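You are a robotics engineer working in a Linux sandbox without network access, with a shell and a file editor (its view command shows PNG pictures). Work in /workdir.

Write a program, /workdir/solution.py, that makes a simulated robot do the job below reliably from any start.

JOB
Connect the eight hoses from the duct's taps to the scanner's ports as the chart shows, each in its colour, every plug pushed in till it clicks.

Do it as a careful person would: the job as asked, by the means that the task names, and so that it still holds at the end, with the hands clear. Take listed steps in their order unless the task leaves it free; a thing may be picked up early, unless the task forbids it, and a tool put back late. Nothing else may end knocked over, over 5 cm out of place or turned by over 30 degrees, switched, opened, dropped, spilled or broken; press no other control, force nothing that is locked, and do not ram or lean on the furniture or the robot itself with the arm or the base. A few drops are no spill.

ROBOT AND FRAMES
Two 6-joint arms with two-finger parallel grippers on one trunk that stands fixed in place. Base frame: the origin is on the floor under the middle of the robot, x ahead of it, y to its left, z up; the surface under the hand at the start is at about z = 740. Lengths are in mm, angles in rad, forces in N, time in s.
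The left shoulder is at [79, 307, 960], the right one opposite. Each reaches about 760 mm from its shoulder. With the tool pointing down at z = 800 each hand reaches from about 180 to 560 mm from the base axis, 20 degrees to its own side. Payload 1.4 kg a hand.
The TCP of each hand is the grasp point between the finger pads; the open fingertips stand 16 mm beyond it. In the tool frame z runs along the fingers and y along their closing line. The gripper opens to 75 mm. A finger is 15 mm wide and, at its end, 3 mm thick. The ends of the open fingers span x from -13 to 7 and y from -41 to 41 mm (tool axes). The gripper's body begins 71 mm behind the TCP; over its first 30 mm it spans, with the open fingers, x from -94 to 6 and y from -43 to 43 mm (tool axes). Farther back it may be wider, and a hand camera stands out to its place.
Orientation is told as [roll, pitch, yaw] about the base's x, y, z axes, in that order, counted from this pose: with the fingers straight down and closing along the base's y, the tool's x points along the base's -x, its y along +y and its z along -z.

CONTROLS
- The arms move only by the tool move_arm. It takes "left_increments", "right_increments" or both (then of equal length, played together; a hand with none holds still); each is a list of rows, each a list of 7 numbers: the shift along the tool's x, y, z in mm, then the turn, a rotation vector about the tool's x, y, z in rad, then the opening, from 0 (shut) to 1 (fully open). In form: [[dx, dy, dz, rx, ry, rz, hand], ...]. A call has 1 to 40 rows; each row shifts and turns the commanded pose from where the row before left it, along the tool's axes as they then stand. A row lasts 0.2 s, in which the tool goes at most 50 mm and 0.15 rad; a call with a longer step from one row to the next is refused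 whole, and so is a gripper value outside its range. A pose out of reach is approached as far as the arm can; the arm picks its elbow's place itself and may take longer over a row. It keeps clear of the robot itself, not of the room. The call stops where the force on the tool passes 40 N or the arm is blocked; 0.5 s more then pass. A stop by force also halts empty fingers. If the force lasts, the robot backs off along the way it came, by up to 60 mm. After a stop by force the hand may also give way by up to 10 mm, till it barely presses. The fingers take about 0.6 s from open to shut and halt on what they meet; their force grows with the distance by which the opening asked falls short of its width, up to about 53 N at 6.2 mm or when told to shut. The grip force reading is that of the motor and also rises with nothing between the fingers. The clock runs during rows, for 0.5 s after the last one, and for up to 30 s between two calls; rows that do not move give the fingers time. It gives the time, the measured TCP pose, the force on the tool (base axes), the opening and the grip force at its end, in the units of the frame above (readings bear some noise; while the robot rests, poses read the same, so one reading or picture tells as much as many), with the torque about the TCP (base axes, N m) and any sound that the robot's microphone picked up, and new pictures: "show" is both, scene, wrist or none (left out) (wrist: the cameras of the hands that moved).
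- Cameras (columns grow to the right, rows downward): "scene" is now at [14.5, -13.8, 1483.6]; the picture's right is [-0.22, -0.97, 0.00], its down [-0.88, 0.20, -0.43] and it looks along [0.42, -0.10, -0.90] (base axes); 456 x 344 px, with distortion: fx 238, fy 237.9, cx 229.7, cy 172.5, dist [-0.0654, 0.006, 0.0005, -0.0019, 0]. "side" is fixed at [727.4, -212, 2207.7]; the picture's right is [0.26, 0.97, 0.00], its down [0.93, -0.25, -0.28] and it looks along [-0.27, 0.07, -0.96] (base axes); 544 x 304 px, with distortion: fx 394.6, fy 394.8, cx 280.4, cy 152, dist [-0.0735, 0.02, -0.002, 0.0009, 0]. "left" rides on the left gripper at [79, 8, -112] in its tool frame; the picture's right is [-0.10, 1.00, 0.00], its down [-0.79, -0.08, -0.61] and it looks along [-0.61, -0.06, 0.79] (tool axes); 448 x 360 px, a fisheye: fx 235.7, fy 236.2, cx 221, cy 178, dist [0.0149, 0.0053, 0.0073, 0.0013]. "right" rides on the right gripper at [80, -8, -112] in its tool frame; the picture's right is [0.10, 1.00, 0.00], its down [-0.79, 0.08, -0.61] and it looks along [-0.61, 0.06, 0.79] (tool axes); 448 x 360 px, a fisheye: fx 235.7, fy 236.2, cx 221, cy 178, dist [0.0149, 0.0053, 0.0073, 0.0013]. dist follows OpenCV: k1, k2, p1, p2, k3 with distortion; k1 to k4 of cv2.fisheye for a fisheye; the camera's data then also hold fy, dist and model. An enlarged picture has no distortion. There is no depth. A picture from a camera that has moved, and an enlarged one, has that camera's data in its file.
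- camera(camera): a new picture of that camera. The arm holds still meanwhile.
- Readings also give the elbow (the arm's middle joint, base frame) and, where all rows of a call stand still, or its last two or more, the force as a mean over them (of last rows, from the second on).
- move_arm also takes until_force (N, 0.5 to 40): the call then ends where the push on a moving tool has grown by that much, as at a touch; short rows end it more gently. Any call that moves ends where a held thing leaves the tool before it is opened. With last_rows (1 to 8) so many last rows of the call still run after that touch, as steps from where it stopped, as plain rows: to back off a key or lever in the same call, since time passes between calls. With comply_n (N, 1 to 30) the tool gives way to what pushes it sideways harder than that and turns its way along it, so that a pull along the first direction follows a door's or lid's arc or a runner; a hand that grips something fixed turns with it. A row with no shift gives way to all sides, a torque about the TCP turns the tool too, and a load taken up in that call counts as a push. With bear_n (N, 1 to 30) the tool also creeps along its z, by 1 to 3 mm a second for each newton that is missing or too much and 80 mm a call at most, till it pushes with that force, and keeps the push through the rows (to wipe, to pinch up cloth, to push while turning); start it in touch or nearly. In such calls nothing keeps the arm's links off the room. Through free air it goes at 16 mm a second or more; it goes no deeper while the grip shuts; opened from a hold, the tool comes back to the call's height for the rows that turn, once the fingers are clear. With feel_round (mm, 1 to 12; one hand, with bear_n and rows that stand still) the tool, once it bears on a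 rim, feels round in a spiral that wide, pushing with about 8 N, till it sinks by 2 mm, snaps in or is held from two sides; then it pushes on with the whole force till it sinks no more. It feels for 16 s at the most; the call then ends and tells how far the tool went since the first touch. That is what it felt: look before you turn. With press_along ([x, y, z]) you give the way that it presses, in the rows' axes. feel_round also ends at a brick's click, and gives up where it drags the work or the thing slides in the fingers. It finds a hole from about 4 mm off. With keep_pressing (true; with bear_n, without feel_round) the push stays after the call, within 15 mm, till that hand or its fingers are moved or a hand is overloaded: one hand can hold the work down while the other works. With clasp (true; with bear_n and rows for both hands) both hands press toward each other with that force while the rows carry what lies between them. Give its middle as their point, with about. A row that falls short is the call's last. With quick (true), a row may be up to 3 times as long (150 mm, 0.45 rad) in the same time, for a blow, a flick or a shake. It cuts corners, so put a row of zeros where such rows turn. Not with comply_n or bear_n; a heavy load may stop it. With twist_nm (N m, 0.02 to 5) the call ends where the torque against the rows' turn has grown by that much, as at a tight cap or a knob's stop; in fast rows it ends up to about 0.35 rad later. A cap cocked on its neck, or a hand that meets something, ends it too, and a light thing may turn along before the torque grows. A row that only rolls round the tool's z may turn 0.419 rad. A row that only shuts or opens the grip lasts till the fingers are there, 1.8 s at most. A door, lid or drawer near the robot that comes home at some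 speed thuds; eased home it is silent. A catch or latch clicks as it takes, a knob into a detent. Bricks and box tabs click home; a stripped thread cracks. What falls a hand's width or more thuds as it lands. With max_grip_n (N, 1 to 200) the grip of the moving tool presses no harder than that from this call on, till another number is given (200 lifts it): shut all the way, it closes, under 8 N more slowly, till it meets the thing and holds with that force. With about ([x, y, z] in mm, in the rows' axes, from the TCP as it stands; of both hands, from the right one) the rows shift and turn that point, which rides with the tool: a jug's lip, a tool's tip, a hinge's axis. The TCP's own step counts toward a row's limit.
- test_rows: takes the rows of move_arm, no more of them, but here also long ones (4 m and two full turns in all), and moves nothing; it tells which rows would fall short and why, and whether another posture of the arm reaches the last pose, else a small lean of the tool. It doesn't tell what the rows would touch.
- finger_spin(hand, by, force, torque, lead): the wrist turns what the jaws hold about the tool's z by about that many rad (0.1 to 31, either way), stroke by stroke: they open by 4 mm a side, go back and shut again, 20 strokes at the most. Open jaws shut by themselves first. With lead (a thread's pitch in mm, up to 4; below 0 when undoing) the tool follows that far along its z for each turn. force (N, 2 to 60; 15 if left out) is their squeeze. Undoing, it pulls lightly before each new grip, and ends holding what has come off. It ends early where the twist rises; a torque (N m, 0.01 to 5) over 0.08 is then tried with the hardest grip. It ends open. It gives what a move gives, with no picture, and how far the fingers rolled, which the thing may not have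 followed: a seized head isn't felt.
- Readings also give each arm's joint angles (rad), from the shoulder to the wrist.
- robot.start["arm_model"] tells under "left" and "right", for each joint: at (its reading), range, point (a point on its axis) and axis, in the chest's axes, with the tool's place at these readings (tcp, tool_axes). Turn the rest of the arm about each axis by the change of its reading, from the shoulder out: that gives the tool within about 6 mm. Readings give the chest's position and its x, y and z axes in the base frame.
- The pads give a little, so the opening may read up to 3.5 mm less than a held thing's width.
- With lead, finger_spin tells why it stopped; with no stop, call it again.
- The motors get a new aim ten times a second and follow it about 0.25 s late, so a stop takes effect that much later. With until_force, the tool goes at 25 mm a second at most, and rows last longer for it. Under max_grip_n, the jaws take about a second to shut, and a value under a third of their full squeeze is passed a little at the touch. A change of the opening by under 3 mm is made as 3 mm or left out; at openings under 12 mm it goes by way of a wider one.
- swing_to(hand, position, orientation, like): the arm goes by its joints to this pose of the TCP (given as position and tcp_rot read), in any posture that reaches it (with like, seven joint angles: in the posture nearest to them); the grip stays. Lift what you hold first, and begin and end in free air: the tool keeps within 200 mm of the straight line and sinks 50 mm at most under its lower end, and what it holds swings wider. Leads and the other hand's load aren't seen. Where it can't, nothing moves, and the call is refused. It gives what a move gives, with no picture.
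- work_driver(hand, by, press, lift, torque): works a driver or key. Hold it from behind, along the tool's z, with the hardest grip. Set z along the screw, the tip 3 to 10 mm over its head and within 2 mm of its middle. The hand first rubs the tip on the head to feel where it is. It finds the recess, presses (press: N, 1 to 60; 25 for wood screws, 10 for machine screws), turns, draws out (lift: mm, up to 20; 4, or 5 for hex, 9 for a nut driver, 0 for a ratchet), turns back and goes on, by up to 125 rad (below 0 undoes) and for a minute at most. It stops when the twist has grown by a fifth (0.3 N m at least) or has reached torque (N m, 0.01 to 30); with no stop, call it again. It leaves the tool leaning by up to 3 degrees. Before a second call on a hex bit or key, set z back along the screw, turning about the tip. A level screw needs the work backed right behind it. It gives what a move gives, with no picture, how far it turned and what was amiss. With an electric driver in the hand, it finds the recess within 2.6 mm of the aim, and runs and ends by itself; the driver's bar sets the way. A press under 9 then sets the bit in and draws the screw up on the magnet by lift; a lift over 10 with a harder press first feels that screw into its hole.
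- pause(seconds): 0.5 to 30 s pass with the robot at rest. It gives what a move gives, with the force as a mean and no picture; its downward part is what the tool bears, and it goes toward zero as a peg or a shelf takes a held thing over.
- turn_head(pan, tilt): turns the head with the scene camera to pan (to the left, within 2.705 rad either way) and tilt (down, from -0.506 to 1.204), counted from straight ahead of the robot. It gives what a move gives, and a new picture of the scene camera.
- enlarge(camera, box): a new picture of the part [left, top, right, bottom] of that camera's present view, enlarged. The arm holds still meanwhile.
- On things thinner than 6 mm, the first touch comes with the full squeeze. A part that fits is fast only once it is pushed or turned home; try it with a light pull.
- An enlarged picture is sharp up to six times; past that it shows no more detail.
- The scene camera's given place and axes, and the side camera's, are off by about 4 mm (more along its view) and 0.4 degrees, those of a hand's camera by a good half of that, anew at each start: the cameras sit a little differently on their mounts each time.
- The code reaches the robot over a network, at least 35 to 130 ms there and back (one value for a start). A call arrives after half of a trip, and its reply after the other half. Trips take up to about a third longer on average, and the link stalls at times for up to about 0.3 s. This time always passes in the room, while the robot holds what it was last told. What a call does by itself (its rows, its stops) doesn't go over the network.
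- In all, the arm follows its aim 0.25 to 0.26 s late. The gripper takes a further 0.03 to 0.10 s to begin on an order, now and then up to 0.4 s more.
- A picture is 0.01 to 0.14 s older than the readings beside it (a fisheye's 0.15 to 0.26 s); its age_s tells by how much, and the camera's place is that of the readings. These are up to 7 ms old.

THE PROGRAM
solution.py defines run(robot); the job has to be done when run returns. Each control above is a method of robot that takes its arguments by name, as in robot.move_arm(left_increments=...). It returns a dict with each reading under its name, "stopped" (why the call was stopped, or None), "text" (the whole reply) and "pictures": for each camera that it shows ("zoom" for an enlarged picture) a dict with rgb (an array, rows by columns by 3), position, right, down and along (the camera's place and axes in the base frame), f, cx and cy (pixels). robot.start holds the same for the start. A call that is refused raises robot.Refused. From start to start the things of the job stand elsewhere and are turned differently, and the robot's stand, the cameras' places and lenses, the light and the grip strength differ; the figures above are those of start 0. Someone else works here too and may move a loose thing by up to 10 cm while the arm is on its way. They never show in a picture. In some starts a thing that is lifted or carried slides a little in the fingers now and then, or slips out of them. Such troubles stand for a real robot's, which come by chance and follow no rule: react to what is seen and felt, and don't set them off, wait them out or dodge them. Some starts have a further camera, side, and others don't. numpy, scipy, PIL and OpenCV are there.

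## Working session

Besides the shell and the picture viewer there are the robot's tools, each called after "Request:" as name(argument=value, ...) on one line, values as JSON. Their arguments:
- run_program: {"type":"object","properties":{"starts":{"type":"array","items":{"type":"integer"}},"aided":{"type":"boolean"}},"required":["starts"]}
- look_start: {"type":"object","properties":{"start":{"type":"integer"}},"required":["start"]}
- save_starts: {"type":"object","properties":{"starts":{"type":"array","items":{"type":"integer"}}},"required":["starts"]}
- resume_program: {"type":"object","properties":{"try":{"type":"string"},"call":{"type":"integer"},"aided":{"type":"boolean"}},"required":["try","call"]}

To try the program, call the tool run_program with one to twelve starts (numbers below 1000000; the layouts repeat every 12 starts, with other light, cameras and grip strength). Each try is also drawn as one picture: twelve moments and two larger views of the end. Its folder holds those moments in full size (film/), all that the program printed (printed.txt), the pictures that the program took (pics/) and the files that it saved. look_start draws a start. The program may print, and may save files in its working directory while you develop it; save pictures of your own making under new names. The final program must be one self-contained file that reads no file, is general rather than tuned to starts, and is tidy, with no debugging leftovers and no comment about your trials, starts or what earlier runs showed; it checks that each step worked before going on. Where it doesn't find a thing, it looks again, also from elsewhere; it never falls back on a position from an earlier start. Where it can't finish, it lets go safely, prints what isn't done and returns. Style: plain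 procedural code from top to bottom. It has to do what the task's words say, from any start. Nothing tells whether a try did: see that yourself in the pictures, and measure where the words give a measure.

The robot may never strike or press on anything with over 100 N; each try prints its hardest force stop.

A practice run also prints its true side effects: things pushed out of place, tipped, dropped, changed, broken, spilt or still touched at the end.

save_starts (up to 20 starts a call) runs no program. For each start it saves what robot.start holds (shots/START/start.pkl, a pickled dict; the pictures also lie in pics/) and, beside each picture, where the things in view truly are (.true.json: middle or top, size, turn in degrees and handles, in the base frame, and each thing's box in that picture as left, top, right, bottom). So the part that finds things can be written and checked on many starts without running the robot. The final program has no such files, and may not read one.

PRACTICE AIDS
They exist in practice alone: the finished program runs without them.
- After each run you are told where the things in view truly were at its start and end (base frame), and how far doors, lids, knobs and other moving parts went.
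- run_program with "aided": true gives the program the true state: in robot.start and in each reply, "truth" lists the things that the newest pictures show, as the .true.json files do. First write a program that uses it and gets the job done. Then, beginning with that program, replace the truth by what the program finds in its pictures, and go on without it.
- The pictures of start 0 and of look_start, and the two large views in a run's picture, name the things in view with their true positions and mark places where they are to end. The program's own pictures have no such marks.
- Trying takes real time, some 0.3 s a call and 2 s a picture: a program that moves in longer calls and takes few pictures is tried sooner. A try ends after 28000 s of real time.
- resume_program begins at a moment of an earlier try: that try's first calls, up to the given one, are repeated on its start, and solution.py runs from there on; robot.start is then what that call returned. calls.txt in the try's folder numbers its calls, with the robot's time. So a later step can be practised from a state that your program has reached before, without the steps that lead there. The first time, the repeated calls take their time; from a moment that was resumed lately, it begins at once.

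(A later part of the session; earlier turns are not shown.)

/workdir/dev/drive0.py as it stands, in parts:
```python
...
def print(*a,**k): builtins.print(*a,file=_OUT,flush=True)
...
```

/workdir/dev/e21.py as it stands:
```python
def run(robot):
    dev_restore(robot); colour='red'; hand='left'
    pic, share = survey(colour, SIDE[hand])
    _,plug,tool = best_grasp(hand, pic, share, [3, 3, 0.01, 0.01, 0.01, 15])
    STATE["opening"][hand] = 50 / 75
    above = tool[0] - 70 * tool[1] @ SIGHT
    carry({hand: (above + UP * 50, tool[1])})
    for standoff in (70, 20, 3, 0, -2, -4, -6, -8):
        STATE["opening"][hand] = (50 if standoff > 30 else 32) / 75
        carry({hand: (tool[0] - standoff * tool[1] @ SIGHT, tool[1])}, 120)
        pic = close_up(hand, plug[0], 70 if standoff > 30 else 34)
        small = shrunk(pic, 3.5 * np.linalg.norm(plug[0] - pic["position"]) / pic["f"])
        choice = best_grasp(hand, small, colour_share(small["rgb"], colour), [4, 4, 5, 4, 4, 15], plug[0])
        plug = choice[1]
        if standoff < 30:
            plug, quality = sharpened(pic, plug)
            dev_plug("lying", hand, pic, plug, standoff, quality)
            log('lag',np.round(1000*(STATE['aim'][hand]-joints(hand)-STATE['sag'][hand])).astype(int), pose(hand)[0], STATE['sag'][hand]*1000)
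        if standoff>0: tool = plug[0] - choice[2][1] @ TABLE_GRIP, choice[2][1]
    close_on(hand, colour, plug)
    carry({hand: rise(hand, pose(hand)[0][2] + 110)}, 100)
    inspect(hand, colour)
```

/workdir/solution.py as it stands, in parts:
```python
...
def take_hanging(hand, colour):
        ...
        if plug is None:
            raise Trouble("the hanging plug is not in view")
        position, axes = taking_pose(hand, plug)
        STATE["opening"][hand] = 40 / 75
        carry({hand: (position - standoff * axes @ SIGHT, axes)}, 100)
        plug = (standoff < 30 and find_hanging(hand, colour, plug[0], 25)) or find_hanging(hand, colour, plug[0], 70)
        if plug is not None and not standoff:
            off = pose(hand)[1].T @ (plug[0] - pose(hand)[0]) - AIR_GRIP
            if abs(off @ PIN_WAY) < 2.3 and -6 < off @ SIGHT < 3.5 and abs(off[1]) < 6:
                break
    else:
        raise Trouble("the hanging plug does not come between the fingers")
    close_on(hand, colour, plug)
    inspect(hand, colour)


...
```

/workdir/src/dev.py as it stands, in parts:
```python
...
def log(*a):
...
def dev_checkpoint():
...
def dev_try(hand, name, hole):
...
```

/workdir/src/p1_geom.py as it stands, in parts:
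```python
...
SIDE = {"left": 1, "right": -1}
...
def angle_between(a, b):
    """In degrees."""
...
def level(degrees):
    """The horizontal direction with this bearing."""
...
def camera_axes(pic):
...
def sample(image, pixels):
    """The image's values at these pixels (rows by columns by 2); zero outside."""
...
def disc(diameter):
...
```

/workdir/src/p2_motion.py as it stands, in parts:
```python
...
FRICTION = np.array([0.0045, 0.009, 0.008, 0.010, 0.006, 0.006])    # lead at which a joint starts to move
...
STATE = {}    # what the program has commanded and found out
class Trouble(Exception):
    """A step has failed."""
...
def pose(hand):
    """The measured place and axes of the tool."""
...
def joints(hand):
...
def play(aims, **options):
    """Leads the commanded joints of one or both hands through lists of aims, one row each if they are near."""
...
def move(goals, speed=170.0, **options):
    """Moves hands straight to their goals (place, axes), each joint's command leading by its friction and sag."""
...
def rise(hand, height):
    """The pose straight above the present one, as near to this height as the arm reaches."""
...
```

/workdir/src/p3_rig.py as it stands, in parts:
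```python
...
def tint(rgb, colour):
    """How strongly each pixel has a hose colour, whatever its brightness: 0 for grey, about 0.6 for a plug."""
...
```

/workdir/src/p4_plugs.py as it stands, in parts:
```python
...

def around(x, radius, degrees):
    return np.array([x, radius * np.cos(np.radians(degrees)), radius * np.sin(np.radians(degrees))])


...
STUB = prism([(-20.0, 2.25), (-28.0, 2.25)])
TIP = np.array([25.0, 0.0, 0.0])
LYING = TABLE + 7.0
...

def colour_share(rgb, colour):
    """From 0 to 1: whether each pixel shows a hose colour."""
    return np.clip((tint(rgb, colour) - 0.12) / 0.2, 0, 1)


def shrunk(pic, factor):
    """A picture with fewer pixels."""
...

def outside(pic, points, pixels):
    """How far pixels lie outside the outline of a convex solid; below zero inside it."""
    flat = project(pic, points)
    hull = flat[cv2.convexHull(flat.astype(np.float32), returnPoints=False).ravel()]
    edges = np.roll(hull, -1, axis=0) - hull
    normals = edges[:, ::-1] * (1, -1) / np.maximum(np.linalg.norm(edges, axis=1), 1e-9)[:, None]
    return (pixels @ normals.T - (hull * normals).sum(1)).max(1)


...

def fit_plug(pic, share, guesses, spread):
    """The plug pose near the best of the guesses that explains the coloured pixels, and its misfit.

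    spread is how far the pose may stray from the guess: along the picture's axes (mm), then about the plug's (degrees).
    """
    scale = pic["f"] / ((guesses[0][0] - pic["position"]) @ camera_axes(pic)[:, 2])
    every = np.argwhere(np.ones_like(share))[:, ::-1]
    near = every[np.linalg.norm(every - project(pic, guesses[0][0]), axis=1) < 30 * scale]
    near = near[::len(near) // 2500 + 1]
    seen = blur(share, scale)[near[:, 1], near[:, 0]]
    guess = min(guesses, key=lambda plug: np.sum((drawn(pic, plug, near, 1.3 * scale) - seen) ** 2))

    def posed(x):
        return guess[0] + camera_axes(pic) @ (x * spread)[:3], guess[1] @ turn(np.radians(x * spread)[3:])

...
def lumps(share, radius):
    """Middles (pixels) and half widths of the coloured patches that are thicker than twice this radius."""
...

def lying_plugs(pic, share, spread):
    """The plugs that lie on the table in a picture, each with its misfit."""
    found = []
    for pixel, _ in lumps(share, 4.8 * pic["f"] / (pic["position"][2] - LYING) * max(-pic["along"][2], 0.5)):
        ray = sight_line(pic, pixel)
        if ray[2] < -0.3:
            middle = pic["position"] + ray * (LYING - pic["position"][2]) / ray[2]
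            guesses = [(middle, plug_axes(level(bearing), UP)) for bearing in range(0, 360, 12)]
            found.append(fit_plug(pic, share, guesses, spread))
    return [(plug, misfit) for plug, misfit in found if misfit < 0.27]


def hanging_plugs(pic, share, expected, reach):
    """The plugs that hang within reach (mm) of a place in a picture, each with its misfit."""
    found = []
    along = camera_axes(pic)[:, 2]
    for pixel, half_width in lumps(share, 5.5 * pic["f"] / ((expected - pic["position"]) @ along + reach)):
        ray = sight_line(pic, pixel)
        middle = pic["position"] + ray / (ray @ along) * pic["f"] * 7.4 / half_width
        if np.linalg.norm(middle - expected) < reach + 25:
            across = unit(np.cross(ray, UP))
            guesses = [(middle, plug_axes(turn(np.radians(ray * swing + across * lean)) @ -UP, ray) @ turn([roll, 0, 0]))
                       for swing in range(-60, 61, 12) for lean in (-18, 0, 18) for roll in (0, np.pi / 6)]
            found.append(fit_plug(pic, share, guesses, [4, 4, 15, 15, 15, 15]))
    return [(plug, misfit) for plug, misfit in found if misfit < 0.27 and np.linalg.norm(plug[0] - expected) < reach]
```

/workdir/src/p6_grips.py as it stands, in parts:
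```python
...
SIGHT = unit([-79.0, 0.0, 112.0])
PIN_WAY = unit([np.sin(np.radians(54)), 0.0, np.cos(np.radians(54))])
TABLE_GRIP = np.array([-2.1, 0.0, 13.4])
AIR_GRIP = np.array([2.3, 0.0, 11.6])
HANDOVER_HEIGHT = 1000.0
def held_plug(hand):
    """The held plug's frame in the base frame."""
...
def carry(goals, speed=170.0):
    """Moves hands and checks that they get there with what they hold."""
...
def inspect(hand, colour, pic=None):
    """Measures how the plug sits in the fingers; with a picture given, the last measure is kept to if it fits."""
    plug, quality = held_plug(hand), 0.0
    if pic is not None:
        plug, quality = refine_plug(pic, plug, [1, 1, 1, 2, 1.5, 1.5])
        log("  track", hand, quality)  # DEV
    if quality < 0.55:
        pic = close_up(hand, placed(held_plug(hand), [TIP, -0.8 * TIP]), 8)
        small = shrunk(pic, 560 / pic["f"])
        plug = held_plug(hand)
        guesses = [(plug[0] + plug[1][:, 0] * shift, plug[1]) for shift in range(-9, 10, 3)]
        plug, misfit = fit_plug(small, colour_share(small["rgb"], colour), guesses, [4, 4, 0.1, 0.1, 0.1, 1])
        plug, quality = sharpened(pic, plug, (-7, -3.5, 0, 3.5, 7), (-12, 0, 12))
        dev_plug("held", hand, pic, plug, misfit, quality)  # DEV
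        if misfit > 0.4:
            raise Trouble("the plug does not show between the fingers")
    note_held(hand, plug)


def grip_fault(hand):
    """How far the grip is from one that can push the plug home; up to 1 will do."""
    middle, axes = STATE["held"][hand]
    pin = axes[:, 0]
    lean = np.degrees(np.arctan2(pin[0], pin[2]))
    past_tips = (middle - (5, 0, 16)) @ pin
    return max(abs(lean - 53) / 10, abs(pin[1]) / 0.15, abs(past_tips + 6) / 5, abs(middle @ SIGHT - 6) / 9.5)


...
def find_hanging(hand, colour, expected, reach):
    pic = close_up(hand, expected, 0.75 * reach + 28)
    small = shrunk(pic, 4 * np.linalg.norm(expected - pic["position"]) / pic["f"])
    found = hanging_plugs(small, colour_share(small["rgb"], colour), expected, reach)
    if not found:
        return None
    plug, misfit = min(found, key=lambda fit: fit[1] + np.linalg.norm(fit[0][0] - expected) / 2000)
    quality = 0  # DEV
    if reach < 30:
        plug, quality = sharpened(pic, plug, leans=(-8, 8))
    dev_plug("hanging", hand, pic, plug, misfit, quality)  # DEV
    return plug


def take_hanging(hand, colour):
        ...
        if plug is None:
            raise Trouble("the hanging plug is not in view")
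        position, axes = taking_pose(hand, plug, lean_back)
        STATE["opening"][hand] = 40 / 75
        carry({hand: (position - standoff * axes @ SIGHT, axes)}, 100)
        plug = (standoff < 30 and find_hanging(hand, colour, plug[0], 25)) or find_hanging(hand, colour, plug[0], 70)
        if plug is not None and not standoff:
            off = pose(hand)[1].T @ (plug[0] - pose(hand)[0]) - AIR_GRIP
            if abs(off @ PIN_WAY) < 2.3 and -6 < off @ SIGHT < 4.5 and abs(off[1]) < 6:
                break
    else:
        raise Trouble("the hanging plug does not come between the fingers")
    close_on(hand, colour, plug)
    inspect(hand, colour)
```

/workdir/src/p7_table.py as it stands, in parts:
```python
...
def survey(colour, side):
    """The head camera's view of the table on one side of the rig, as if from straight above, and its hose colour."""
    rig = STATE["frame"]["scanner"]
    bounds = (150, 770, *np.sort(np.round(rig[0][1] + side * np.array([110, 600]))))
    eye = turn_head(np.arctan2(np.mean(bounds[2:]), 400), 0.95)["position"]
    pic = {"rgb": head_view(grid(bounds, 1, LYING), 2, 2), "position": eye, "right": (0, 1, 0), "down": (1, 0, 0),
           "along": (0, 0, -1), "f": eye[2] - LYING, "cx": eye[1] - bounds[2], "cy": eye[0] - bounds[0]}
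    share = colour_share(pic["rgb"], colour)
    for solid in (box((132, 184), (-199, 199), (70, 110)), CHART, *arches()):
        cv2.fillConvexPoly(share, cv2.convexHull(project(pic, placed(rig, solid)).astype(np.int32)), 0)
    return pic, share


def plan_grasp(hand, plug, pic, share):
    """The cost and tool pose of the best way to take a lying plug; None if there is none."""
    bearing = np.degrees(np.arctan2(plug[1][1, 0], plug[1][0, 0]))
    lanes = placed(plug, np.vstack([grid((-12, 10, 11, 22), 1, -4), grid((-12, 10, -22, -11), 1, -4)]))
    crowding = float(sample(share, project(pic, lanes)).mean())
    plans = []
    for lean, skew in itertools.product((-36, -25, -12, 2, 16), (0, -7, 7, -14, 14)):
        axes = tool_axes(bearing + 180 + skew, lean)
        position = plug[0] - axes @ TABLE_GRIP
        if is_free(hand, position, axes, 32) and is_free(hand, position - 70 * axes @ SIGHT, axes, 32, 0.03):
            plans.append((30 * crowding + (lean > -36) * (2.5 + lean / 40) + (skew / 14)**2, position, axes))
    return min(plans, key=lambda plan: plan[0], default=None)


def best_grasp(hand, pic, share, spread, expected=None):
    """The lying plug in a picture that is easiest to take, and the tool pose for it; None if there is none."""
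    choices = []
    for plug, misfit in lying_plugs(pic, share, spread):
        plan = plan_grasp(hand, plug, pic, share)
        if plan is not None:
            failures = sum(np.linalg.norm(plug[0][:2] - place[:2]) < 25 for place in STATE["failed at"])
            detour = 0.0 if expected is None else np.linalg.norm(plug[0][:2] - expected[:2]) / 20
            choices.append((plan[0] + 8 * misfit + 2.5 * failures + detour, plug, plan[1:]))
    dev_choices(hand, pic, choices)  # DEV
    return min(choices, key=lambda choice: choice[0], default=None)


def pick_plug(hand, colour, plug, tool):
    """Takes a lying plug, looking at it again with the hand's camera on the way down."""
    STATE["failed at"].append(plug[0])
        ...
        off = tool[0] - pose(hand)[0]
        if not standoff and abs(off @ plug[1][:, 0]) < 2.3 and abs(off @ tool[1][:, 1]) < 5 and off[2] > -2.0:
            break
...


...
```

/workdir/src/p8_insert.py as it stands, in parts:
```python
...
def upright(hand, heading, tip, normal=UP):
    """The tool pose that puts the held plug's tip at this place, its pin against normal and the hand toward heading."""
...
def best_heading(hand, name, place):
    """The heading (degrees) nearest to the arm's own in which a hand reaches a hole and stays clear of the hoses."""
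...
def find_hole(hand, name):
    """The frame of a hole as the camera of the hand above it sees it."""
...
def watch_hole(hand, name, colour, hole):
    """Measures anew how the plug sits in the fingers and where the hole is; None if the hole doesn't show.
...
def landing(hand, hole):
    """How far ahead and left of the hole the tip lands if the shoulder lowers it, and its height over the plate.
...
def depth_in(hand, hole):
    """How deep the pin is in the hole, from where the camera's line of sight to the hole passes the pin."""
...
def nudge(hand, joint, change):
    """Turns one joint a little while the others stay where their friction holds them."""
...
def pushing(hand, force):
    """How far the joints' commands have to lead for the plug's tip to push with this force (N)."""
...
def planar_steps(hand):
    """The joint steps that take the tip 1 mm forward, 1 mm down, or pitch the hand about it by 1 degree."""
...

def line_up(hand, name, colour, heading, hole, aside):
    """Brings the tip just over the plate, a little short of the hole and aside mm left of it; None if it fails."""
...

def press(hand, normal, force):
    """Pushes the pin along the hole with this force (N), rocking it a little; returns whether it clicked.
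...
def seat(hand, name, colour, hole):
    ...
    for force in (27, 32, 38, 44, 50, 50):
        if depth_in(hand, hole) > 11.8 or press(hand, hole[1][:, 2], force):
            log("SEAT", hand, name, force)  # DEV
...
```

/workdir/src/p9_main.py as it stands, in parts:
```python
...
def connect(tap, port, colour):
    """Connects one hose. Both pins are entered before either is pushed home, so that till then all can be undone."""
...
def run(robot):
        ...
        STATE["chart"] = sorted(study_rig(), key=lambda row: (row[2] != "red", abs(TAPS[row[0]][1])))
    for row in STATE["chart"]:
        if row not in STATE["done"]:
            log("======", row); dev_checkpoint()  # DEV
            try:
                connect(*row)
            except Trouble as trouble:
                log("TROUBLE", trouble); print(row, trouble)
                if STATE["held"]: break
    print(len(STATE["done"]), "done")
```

```bash
cd /workdir; head -32 runs/024_start3/out.txt | cut -c1-200; python3 montage.py tmp/m.png 3 1 runs/029_start3/0018_table.jpg runs/029_start3/0021_near.jpg runs/024_start3/0021_near.jpg
```

```text
   2    2.4 mount left [-3.33  0.93  4.79] [0.97 0.99 1.05]
   3    2.4 mount right [-2.44  0.99  0.81] [0.99 0.99 1.02]
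   6    6.7   parked left [-1. -8.  3. -2. -4.  2.]
   7    7.5   parked right [ 1. -4. -1.  5. -4. -2.]
   8    8.7 rig score 0.143 [392. -96. 740.]
  10    8.7 scanner holes [0.86 0.87 0.87 0.85 0.88 0.87 0.87 0.9 ]
  10    8.7    fit 1.008 -0.065 [0.03 0.01 0.03 0.03 0.02 0.05 0.01 0.04]
  11    8.7 red holes [0.87 0.89 0.86 0.84]
  11    8.7    fit 1.004 -0.139 [0.02 0.02 0.02 0.02]
  12    8.7 blue holes [0.9  0.89 0.9  0.89]
  12    8.7    fit 1.002 -0.154 [0.02 0.03 0.01 0.01]
  13    8.7 chart [0.98 0.97 0.97 0.98 0.97 0.98 0.98 0.96 0.97 0.97 0.96 0.96 0.98 0.92 0.94 0.95]
  13    8.7 ====== ('D', '2', 'red')
  13    8.7 checkpoint
  18   10.9 choices (328 180: 0.4) (462 243: 0.7) (289 165: 0.8) (504 237: 1.4) (561 213: 2.9) (591 218: 8.8)
  21   20.4 near [([331.0, 179.0, 752.0], np.float64(3.7))]
  23   22.2 lying l [330. 179. 752.] pin 5.0 y -2.2 dep 31.2 th 55.8 side 0.1 roll -1 mis 0.00 q 0.89 w 31.9
  25   24.1 lying l [330. 181. 752.] pin 4.7 y 0.7 dep 13.6 th 56.0 side -0.3 roll -1 mis 0.00 q 0.89 w 31.9
  28   27.9 held l [331. 181. 860.] pin 4.1 y -0.2 dep 13.5 th 55.8 side -1.5 roll 0 mis 0.18 q 0.89 w 14.3
  33   45.2 hanging r [346. -22. 961.] pin 65.4 y -5.3 dep 59.6 th 64.3 side 4.0 roll 30 mis 0.04 q 0.00 w 75.0
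  33   45.2   hangs at [-23. -68. -39.]
  35   47.5 hanging r [347. -29. 961.] pin 10.4 y -3.8 dep 61.8 th 57.8 side 4.1 roll 13 mis 0.04 q 0.00 w 40.0
  37   49.5 hanging r [346. -26. 960.] pin 6.2 y 2.1 dep 35.7 th 62.7 side -0.7 roll 21 mis 0.02 q 0.85 w 40.0
  39   52.3 hanging r [347. -23. 959.] pin 6.5 y -0.1 dep 11.9 th 54.3 side 0.0 roll 21 mis 0.04 q 0.87 w 40.0
  41   54.5 held r [347. -22. 959.] pin 5.6 y -0.2 dep 12.5 th 53.6 side 1.5 roll -28 mis 0.10 q 0.88 w 13.3
  43   60.6 held l [ 433.   95. 1050.] pin 3.9 y 0.0 dep 14.0 th 56.6 side -1.9 roll 1 mis 0.08 q 0.89 w 14.3
  44   60.6 held r [ 370.  -96. 1044.] pin 5.9 y 0.1 dep 12.6 th 53.5 side 0.5 roll -27 mis 0.05 q 0.91 w 13.0
  44   60.6 faults [np.float64(0.85), np.float64(0.7)]
  44   60.6 checkpoint
  47   68.4 held l [554. -45. 940.] pin 3.9 y -0.2 dep 13.8 th 56.8 side -2.1 roll 1 mis 0.09 q 0.87 w 14.3
  48   68.4 find l D s 0.99 ahead -10.8 left 4.1 h 62.5 view -7.2 2.5 lean 1.6 off [ 2.8 -7.4  4.2] [-1.4 -1.  -1.1]
  50   72.8   track left 0.906
```

View /workdir/tmp/m.png

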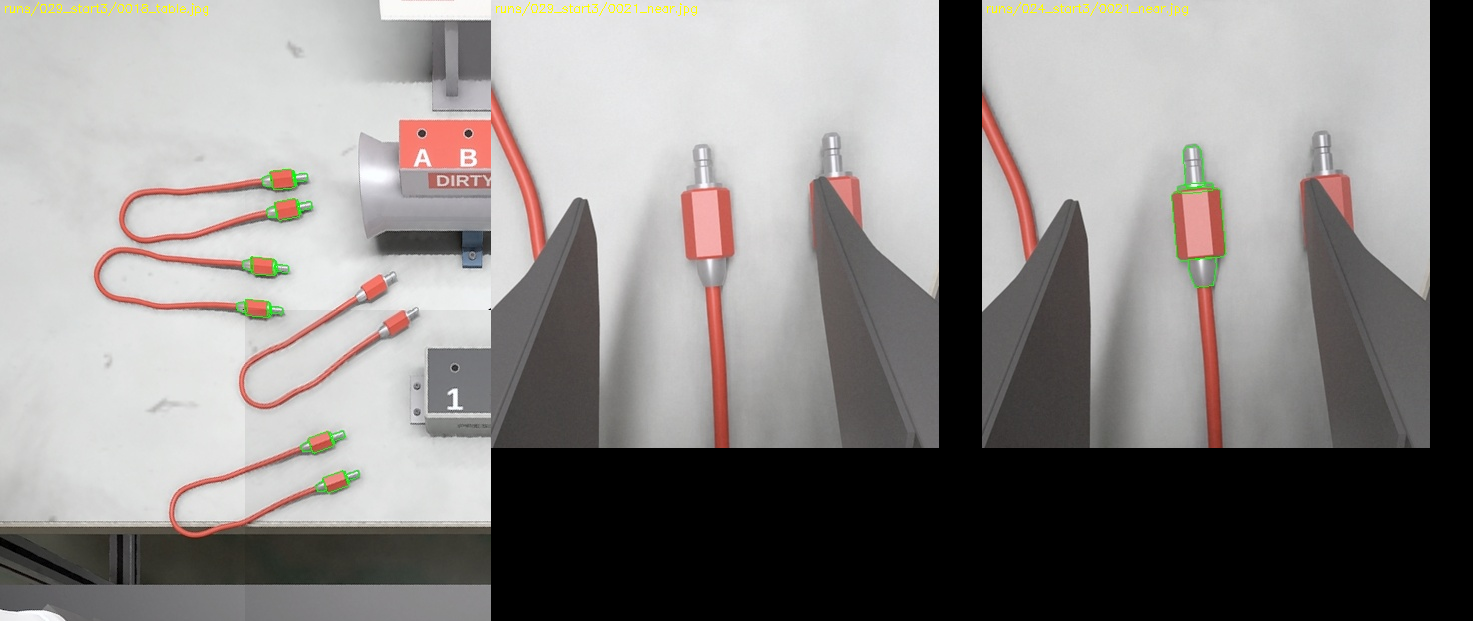

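```bash
cd /workdir; python3 - <<'EOF'
import re
p='src/p4_plugs.py'; s=open(p).read()
old=s[s.index('def colour_share'):s.index('def outside')]
new='''def colour_share(rgb, colour, scale):
    """From 0 to 1: whether each pixel (so many to the mm) shows a hose colour; a pale gleam on a plug counts too."""
    strength = tint(rgb, colour)
    share = np.clip((strength - 0.12) / 0.2, 0, 1)
    enclosed = cv2.morphologyEx(share, cv2.MORPH_CLOSE, disc(2 * int(5 * scale) + 1))
    return np.maximum(share, np.minimum(enclosed, (strength - 0.05) / 0.06))


def coloured(pic, colour, place):
    """A picture shrunk to at most 3.7 pixels to the mm at this place, with its share of a hose colour."""
    scale = pic["f"] / np.linalg.norm(place - pic["position"])
    factor = min(3.7 / scale, 1.0)
    rgb = cv2.resize(pic["rgb"], None, fx=factor, fy=factor, interpolation=cv2.INTER_AREA)
    return {**pic, "rgb": rgb, "share": colour_share(rgb, colour, scale * factor), "f": pic["f"] * factor,
            "cx": (pic["cx"] + 0.5) * factor - 0.5, "cy": (pic["cy"] + 0.5) * factor - 0.5}


'''
s=s.replace(old,new)
s=s.replace('def fit_plug(pic, share, guesses, spread):','def fit_plug(pic, guesses, spread):')
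s=s.replace('''    scale = pic["f"] / ((guesses[0][0] - pic["position"]) @ camera_axes(pic)[:, 2])
''','''    share, scale = pic["share"], pic["f"] / ((guesses[0][0] - pic["position"]) @ camera_axes(pic)[:, 2])
''')
s=s.replace('def lying_plugs(pic, share, spread):','def lying_plugs(pic, spread):').replace('lumps(share, 4.8','lumps(pic["share"], 4.8').replace('fit_plug(pic, share, guesses','fit_plug(pic, guesses')
s=s.replace('def hanging_plugs(pic, share, expected','def hanging_plugs(pic, expected').replace('lumps(share, 5.5','lumps(pic["share"], 5.5')
open(p,'w').write(s)
p='src/p6_grips.py'; s=open(p).read()
s=s.replace('''        small = shrunk(pic, 560 / pic["f"])
''','').replace('fit_plug(small, colour_share(small["rgb"], colour), guesses,','fit_plug(coloured(pic, colour, plug[0]), guesses,')
s=s.replace('''    small = shrunk(pic, 4 * np.linalg.norm(expected - pic["position"]) / pic["f"])
''','').replace('hanging_plugs(small, colour_share(small["rgb"], colour), expected','hanging_plugs(coloured(pic, colour, expected), expected')
open(p,'w').write(s)
p='src/p7_table.py'; s=open(p).read()
s=s.replace('''    share = colour_share(pic["rgb"], colour)
''','''    pic["share"] = colour_share(pic["rgb"], colour, 1)
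''').replace('cv2.fillConvexPoly(share,','cv2.fillConvexPoly(pic["share"],').replace('    return pic, share\n','    return pic\n')
s=s.replace('plan_grasp(hand, plug, pic, share)','plan_grasp(hand, plug, pic)').replace('sample(share, project','sample(pic["share"], project')
s=s.replace('best_grasp(hand, pic, share, spread','best_grasp(hand, pic, spread').replace('lying_plugs(pic, share, spread)','lying_plugs(pic, spread)')
s=s.replace('''        small = shrunk(pic, 3.5 * np.linalg.norm(plug[0] - pic["position"]) / pic["f"])
''','').replace('best_grasp(hand, small, colour_share(small["rgb"], colour), [4','best_grasp(hand, coloured(pic, colour, plug[0]), [4')
s=s.replace('''    pic, share = survey(colour, SIDE[hand])
    choice = best_grasp(hand, pic, share, [3''','''    choice = best_grasp(hand, survey(colour, SIDE[hand]), [3''')
open(p,'w').write(s)
p='dev/e21.py'; s=open(p).read()
s=s.replace('pic, share = survey','pic = survey').replace('pic, share, [3','pic, [3').replace('''        small = shrunk(pic, 3.5 * np.linalg.norm(plug[0] - pic["position"]) / pic["f"])
''','').replace('small, colour_share(small["rgb"], colour)','coloured(pic,colour,plug[0])')
open(p,'w').write(s)
EOF
grep -n "shrunk\|share" src/p[5-9]*.py; python3 dev/build.py -r 024_start3 13 dev/e21.py
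```

```text
src/p7_table.py:48:    pic["share"] = colour_share(pic["rgb"], colour, 1)
src/p7_table.py:50:        cv2.fillConvexPoly(pic["share"], cv2.convexHull(project(pic, placed(rig, solid)).astype(np.int32)), 0)
src/p7_table.py:58:    crowding = float(sample(pic["share"], project(pic, lanes)).mean())
1435 lines
```

Request:
resume_program(try="024_start3", call=13, aided=true)

```text
start 3: the program ran to its end; ended at 36 s after 25 calls; force stops 0; side effects: red test hose b is still touched; picture: runs/030_start3/film.png
truly, at the start (base frame, mm): red test hose middle [278.0, 264.0, 744.0]; red hose plug middle [293.0, 163.0, 747.0], turned -159.0 degrees; red hose plug middle [332.0, 177.0, 747.0], turned -160.0 degrees; red test hose middle [415.0, 199.0, 744.0]; red hose plug middle [451.0, 103.0, 747.0], turned -147.0 degrees; red hose plug middle [486.0, 125.0, 747.0], turned -147.0 degrees; red test hose middle [495.0, 337.0, 744.0]; red hose plug middle [464.0, 240.0, 747.0], turned 175.0 degrees; red hose plug middle [506.0, 234.0, 747.0], turned 175.0 degrees; red test hose middle [563.0, 312.0, 744.0]; red hose plug middle [563.0, 211.0, 747.0], turned -169.0 degrees; red hose plug middle [593.0, 215.0, 747.0], turned -174.0 degrees; blue test hose middle [344.0, -445.0, 744.0]; blue hose plug middle [299.0, -353.0, 747.0], turned 14.0 degrees; blue hose plug middle [340.0, -343.0, 747.0], turned 14.0 degrees; blue test hose middle [460.0, -414.0, 744.0]
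truly, at the end (base frame, mm): red test hose middle [283.0, 261.0, 800.0]; red hose plug middle [289.0, 159.0, 750.0], turned -173.0 degrees; red hose plug middle [334.0, 179.0, 851.0], turned -159.0 degrees; red test hose middle [415.0, 199.0, 744.0]; red hose plug middle [451.0, 103.0, 747.0], turned -147.0 degrees; red hose plug middle [486.0, 125.0, 747.0], turned -147.0 degrees; red test hose middle [495.0, 337.0, 744.0]; red hose plug middle [464.0, 240.0, 747.0], turned 175.0 degrees; red hose plug middle [506.0, 234.0, 747.0], turned 175.0 degrees; red test hose middle [563.0, 312.0, 744.0]; red hose plug middle [563.0, 211.0, 747.0], turned -169.0 degrees; red hose plug middle [593.0, 215.0, 747.0], turned -174.0 degrees; blue test hose middle [344.0, -445.0, 744.0]; blue hose plug middle [299.0, -353.0, 747.0], turned 14.0 degrees; blue hose plug middle [340.0, -343.0, 747.0], turned 14.0 degrees; blue test hose middle [460.0, -414.0, 744.0]
```

```bash
cd /workdir; cat runs/030_start3/out.txt | cut -c1-200
```

```text
  18   10.8 choices (328 180: 0.5) (462 243: 0.8) (289 165: 0.8) (504 237: 1.3) (561 213: 2.9) (591 218: 9.0)
  21   19.8 near [([331.0, 180.0, 751.0], np.float64(0.4))]
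  23   21.6 lying l [330. 179. 752.] pin 6.0 y -0.7 dep 31.8 th 56.2 side -0.2 roll -1 mis 20.00 q 0.86 w 31.9
  23   21.6 lag [ -4  10   8 -14   6   7] [327.  184.8 783.9] [ 2.53  3.59 -3.84 -1.1  -2.11 -0.92]
  25   23.4 lying l [330. 181. 752.] pin 5.6 y -0.8 dep 14.0 th 56.3 side -0.0 roll -1 mis 3.00 q 0.88 w 31.9
  25   23.4 lag [ 3  7  7 -8  6  6] [326.9 186.1 766.1] [-0.38 -0.43 -5.05  2.57 -1.25  0.68]
  27   25.2 lying l [330. 181. 752.] pin 5.5 y 2.0 dep 12.5 th 56.1 side -0.1 roll -0 mis 0.00 q 0.90 w 31.9
  27   25.2 lag [  4   9  -6 -10   4  -3] [329.9 187.  764.4] [ 0.46 -1.46 -0.07  2.01 -1.25  0.68]
  29   26.9 lying l [330. 181. 752.] pin 7.0 y -0.7 dep 10.9 th 56.1 side 0.5 roll -1 mis -2.00 q 0.91 w 31.9
  29   26.9 lag [ 1 10  6 -8 -6  5] [326.5 187.5 762.6] [ 0.46  1.13 -5.71  7.01 -1.4  -2.54]
  31   28.7 lying l [329. 180. 752.] pin 6.4 y 0.7 dep 9.1 th 56.1 side 0.0 roll -1 mis -4.00 q 0.89 w 31.9
  31   28.7 lag [ -4  10  -7 -10   1  -4] [327.4 186.1 761. ] [ 1.63  2.84 -4.27  1.77 -1.4   1.88]
  33   30.4 lying l [329. 181. 752.] pin 6.1 y 0.7 dep 8.6 th 55.2 side 0.2 roll -1 mis -6.00 q 0.90 w 31.9
  33   30.4 lag [ 3 10  7 -8  8  6] [327.8 187.  760.1] [-1.05  6.06 -7.57  6.2   3.74  2.11]
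  35   32.1 lying l [329. 180. 752.] pin 6.1 y 0.7 dep 8.4 th 55.4 side 0.2 roll -1 mis -8.00 q 0.90 w 31.9
  35   32.1 lag [ -5   9  -8 -10   6   3] [327.5 186.  760.1] [ -1.59  20.72 -12.12   1.16  12.51   2.11]
  38   35.9 held l [332. 182. 856.] pin 5.4 y -0.1 dep 8.7 th 55.5 side -0.3 roll 0 mis 0.05 q 0.87 w 14.9
```

```bash
cd /workdir; python3 - <<'EOF'
import json,glob
for f in sorted(glob.glob('shots/*/pics/000_scene.true.json')+glob.glob('shots/*/*scene*.true.json'))[:24]:
    d=json.load(open(f)); d=d if isinstance(d,list) else d.get('things',d)
    print(f,[ (t['size']) for t in d if 'plug' in t['name']][:2])
EOF
grep -h "view" runs/0{19,21,22,23,24,25,26}_start*/out.txt | grep -E " h -[5-9]" | cut -c1-130 | awk '{print $4,$5,$7,$13,$15,$16}' | tr '\n' ';'; python3 montage.py tmp/m.png 2 1.6 runs/030_start3/0035_lying.jpg runs/030_start3/0038_held.jpg
```

```text
shots/0/pics/000_scene.true.json [[16.0, 14.0, 45.0], [16.0, 14.0, 45.0]]
shots/1/pics/000_scene.true.json [[16.0, 14.0, 45.0], [16.0, 14.0, 45.0]]
shots/10/pics/000_scene.true.json [[16.0, 14.0, 45.0], [16.0, 14.0, 45.0]]
shots/11/pics/000_scene.true.json [[16.0, 14.0, 45.0], [16.0, 14.0, 45.0]]
shots/2/pics/000_scene.true.json [[16.0, 14.0, 45.0], [16.0, 14.0, 45.0]]
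shots/24/pics/000_scene.true.json [[16.0, 14.0, 45.0], [16.0, 14.0, 45.0]]
shots/25/pics/000_scene.true.json [[16.0, 14.0, 45.0], [16.0, 14.0, 45.0]]
shots/26/pics/000_scene.true.json [[16.0, 14.0, 45.0], [16.0, 14.0, 45.0]]
shots/27/pics/000_scene.true.json [[16.0, 14.0, 45.0], [16.0, 14.0, 45.0]]
shots/28/pics/000_scene.true.json [[16.0, 14.0, 45.0], [16.0, 14.0, 45.0]]
shots/29/pics/000_scene.true.json [[16.0, 14.0, 45.0], [16.0, 14.0, 45.0]]
shots/3/pics/000_scene.true.json [[16.0, 14.0, 45.0], [16.0, 14.0, 45.0]]
shots/30/pics/000_scene.true.json [[16.0, 14.0, 45.0], [16.0, 14.0, 45.0]]
shots/31/pics/000_scene.true.json [[16.0, 14.0, 45.0], [16.0, 14.0, 45.0]]
shots/32/pics/000_scene.true.json [[16.0, 14.0, 45.0], [16.0, 14.0, 45.0]]
shots/33/pics/000_scene.true.json [[16.0, 14.0, 45.0], [16.0, 14.0, 45.0]]
shots/34/pics/000_scene.true.json [[16.0, 14.0, 45.0], [16.0, 14.0, 45.0]]
shots/35/pics/000_scene.true.json [[16.0, 14.0, 45.0], [16.0, 14.0, 45.0]]
shots/4/pics/000_scene.true.json [[16.0, 14.0, 45.0], [16.0, 14.0, 45.0]]
shots/5/pics/000_scene.true.json [[16.0, 14.0, 45.0], [16.0, 14.0, 45.0]]
shots/6/pics/000_scene.true.json [[16.0, 14.0, 45.0], [16.0, 14.0, 45.0]]
shots/7/pics/000_scene.true.json [[16.0, 14.0, 45.0], [16.0, 14.0, 45.0]]
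shots/8/pics/000_scene.true.json [[16.0, 14.0, 45.0], [16.0, 14.0, 45.0]]
shots/9/pics/000_scene.true.json [[16.0, 14.0, 45.0], [16.0, 14.0, 45.0]]
l D 0.76 -7.0 -3.7 0.3;r 2 0.95 -6.7 -3.7 0.2;l D 0.73 -6.3 -10.5 0.8;l D 0.62 -5.9 -19.5 1.7;l D 0.52 -7.2 -25.0 1.8;l D -0.02 -9.3 -15.1 10.2;r 2 0.96 -7.0 -3.8 0.1;r 2 0.96 -7.8 -4.0 0.2;l D 0.76 -6.9 -6.0 0.5;r 2 0.96 -6.9 -3.7 0.3;l D 0.78 -6.6 -2.0 -0.2;r 2 0.96 -6.7 -3.9 0.3;l D 0.02 -8.0 -1.0 -11.9;r 2 0.96 -6.9 -3.9 0.3;l D 0.00 -8.6 2.3 -11.9;l D 0.10 -5.0 -3.7 -0.4;r 2 0.96 -6.4 -4.1 0.5;r 2 0.96 -6.3 -4.0 0.3;r 2 0.96 -6.1 -4.1 0.4;r 4 0.95 -7.0 -3.7 0.4;r 4 0.96 -6.7 -3.3 0.3;r 4 0.95 -6.3 -3.8 0.3;r 1 0.93 -6.6 -4.6 0.4;r 1 0.93 -6.2 -4.4 0.2;r 1 0.92 -6.8 -4.3 0.4;r 1 0.93 -6.6 -5.8 0.5;r 3 0.90 -6.8 -6.5 -0.1;r 3 0.90 -6.4 -6.2 0.0;r 3 0.89 -7.3 -6.5 0.1;
```

View /workdir/tmp/m.png

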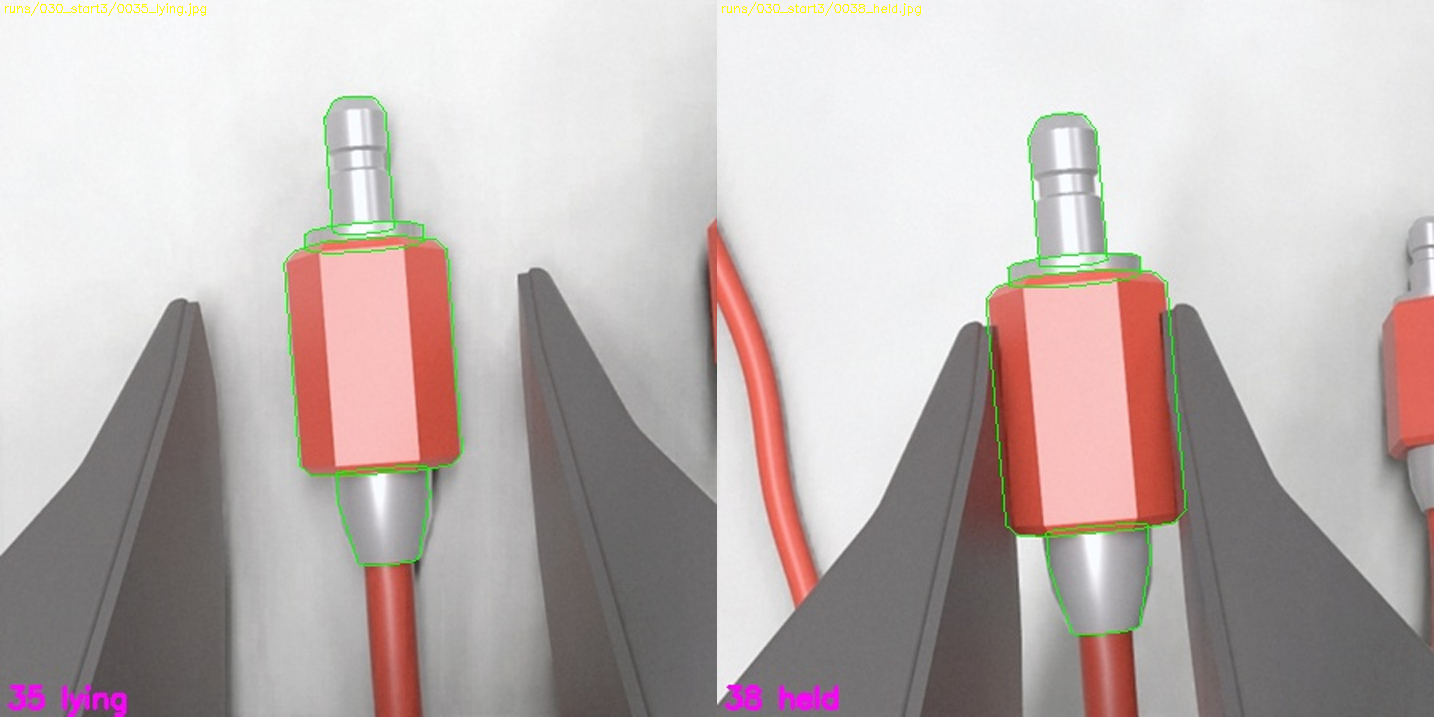

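```bash
cd /workdir; python3 - <<'EOF'
p='src/p4_plugs.py'; s=open(p).read()
s=s.replace('''def around(x, radius, degrees):
    return np.array([x, radius''','''LOOKS_LARGER = 1.025    # than its nominal size, in a picture


def around(x, radius, degrees):
    return LOOKS_LARGER * np.array([x, radius''')
s=s.replace('TIP = np.array([25.0, 0.0, 0.0])','TIP = around(25.0, 0.0, 0.0)').replace('pic["f"] * 7.4 / half_width','pic["f"] * 7.6 / half_width')
open(p,'w').write(s)
p='src/p6_grips.py'; s=open(p).read()
s=s.replace('''TABLE_GRIP = np.array([-2.1, 0.0, 13.4])
AIR_GRIP = np.array([2.3, 0.0, 11.6])''','''TABLE_GRIP = 6.5 * PIN_WAY + 11.5 * SIGHT
AIR_GRIP = 8.0 * PIN_WAY + 11.0 * SIGHT''')
s=s.replace('abs(middle @ SIGHT - 6) / 9.5)','abs(middle @ SIGHT - 9) / 7.5)').replace('-6 < off @ SIGHT < 4.5','-6 < off @ SIGHT < 3.5')
open(p,'w').write(s)
p='src/p8_insert.py'; s=open(p).read()
a=s.index('def line_up'); b=s.index('def press')
s=s[:a]+'''def line_up(hand, name, colour, heading, hole, short, aside):
    """Brings the tip just over the plate, about so many mm short and left of the hole; None if it fails."""
    for tries in range(12):
        (ahead, left, height), rates = landing(hand, hole)
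        normal = hole[1][:, 2]
        lean = angle_between(held_plug(hand)[1][:, 0], -normal)
        if not (tries and -4.5 < ahead + short < 1.5 and abs(left) < 5 and 2.5 < height < 10 and lean < 2.5):
            goal = hole[0] + normal * (6.5 if tries else 20) - short * level(np.degrees(joints(hand)[0]))
            carry({hand: upright(hand, heading, goal, normal)}, 60)
        elif abs(left - aside) > 0.6 + 0.07 * tries:
            nudge(hand, 4, (aside - left) / rates[1, 4])
        else:
            return hole
        hole = watch_hole(hand, name, colour, hole)
        if hole is None:
            break
    return None


def slide_in(hand, hole, beyond):
    """Sets the tip down and slides it forward under a light load till it drops or is beyond mm past the hole."""
    (_, _, height), rates = landing(hand, hole)
    forward = planar_steps(hand)[0]
    load = pushing(hand, -2 * hole[1][:, 2])
    start = STATE["aim"][hand].copy()
    start[1] = joints(hand)[1] + STATE["sag"][hand][1] + FRICTION[1] - height / rates[2, 1]
    play({hand: [start, start, start + 0.6 * load, start + load]})
    for way in np.arange(2, 19, 1.5):
        ahead, _, height = landing(hand, hole)[0]
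        log("   slide", way, landing(hand, hole)[0].round(1))  # DEV
        if height < -3.2 or ahead > beyond:
            break
        play({hand: [start + load + forward * way]})
    rest = joints(hand) + STATE["sag"][hand]
    play({hand: [rest + share * load for share in (1.5, 2.5, 2.5, 1.2, 1.2)]})


def is_in(hand, hole):
    """Whether the pin is in the hole's mouth at least."""
    _, left, height = landing(hand, hole)[0]
    return depth_in(hand, hole) > 2.0 and height < -1.8 and abs(left) < 3


def enter(hand, name, colour):
    """Puts the held plug's pin into a hole as far as it slides freely; returns the hole's frame."""
    sag = STATE["sag"][hand]
    for short, aside, beyond in ((0, 0, 2), (1.5, 0, 4), (1, 1.2, 3), (1, -1.2, 3), (4, 0, 6), (2, 2.2, 4), (2, -2.2, 4)):
        inspect(hand, colour)
        if grip_fault(hand) > 1.15:
            raise Trouble("the plug has shifted in the fingers")
        hole = find_hole(hand, name)
        hole = line_up(hand, name, colour, best_heading(hand, name, hole[0]), hole, short, aside)
        if hole is not None:
            dev_try(hand, name, hole)  # DEV
            slide_in(hand, hole, beyond)
            hole = watch_hole(hand, name, colour, hole)
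            log("ENTER", hand, name, aside, hole and depth_in(hand, hole), hole and is_in(hand, hole))  # DEV
        if hole is not None and is_in(hand, hole):
            return hole
        STATE["sag"][hand] = sag
        carry({hand: rise(hand, pose(hand)[0][2] + 50)}, 60)
    raise Trouble(f"the pin does not find hole {name}")


'''+s[b:]
s=s.replace('depth_in(hand, hole) > 11.8','depth_in(hand, hole) > 12.1')
open(p,'w').write(s)
p='src/p7_table.py'; s=open(p).read()
s=s.replace('off[2] > -2.0','off[2] > -1.8')
open(p,'w').write(s)
p='src/p9_main.py'; s=open(p).read()
a=s.index('    for row in STATE["chart"]:')
s=s[:a]+'''    for row in STATE["chart"]:
        for attempt in range(3):
            if row in STATE["done"]: break
            log("======", row); dev_checkpoint()  # DEV
            try:
                connect(*row)
            except Trouble as trouble:
                log("TROUBLE", trouble); print(row, trouble)
                if STATE["held"]:
                    move({hand: rise(hand, 1000) for hand in SIDE})
        if STATE["held"]: break
    print(len(STATE["done"]), "done")
'''
open(p,'w').write(s)
EOF
python3 dev/build.py
```

```text
1430 lines
```

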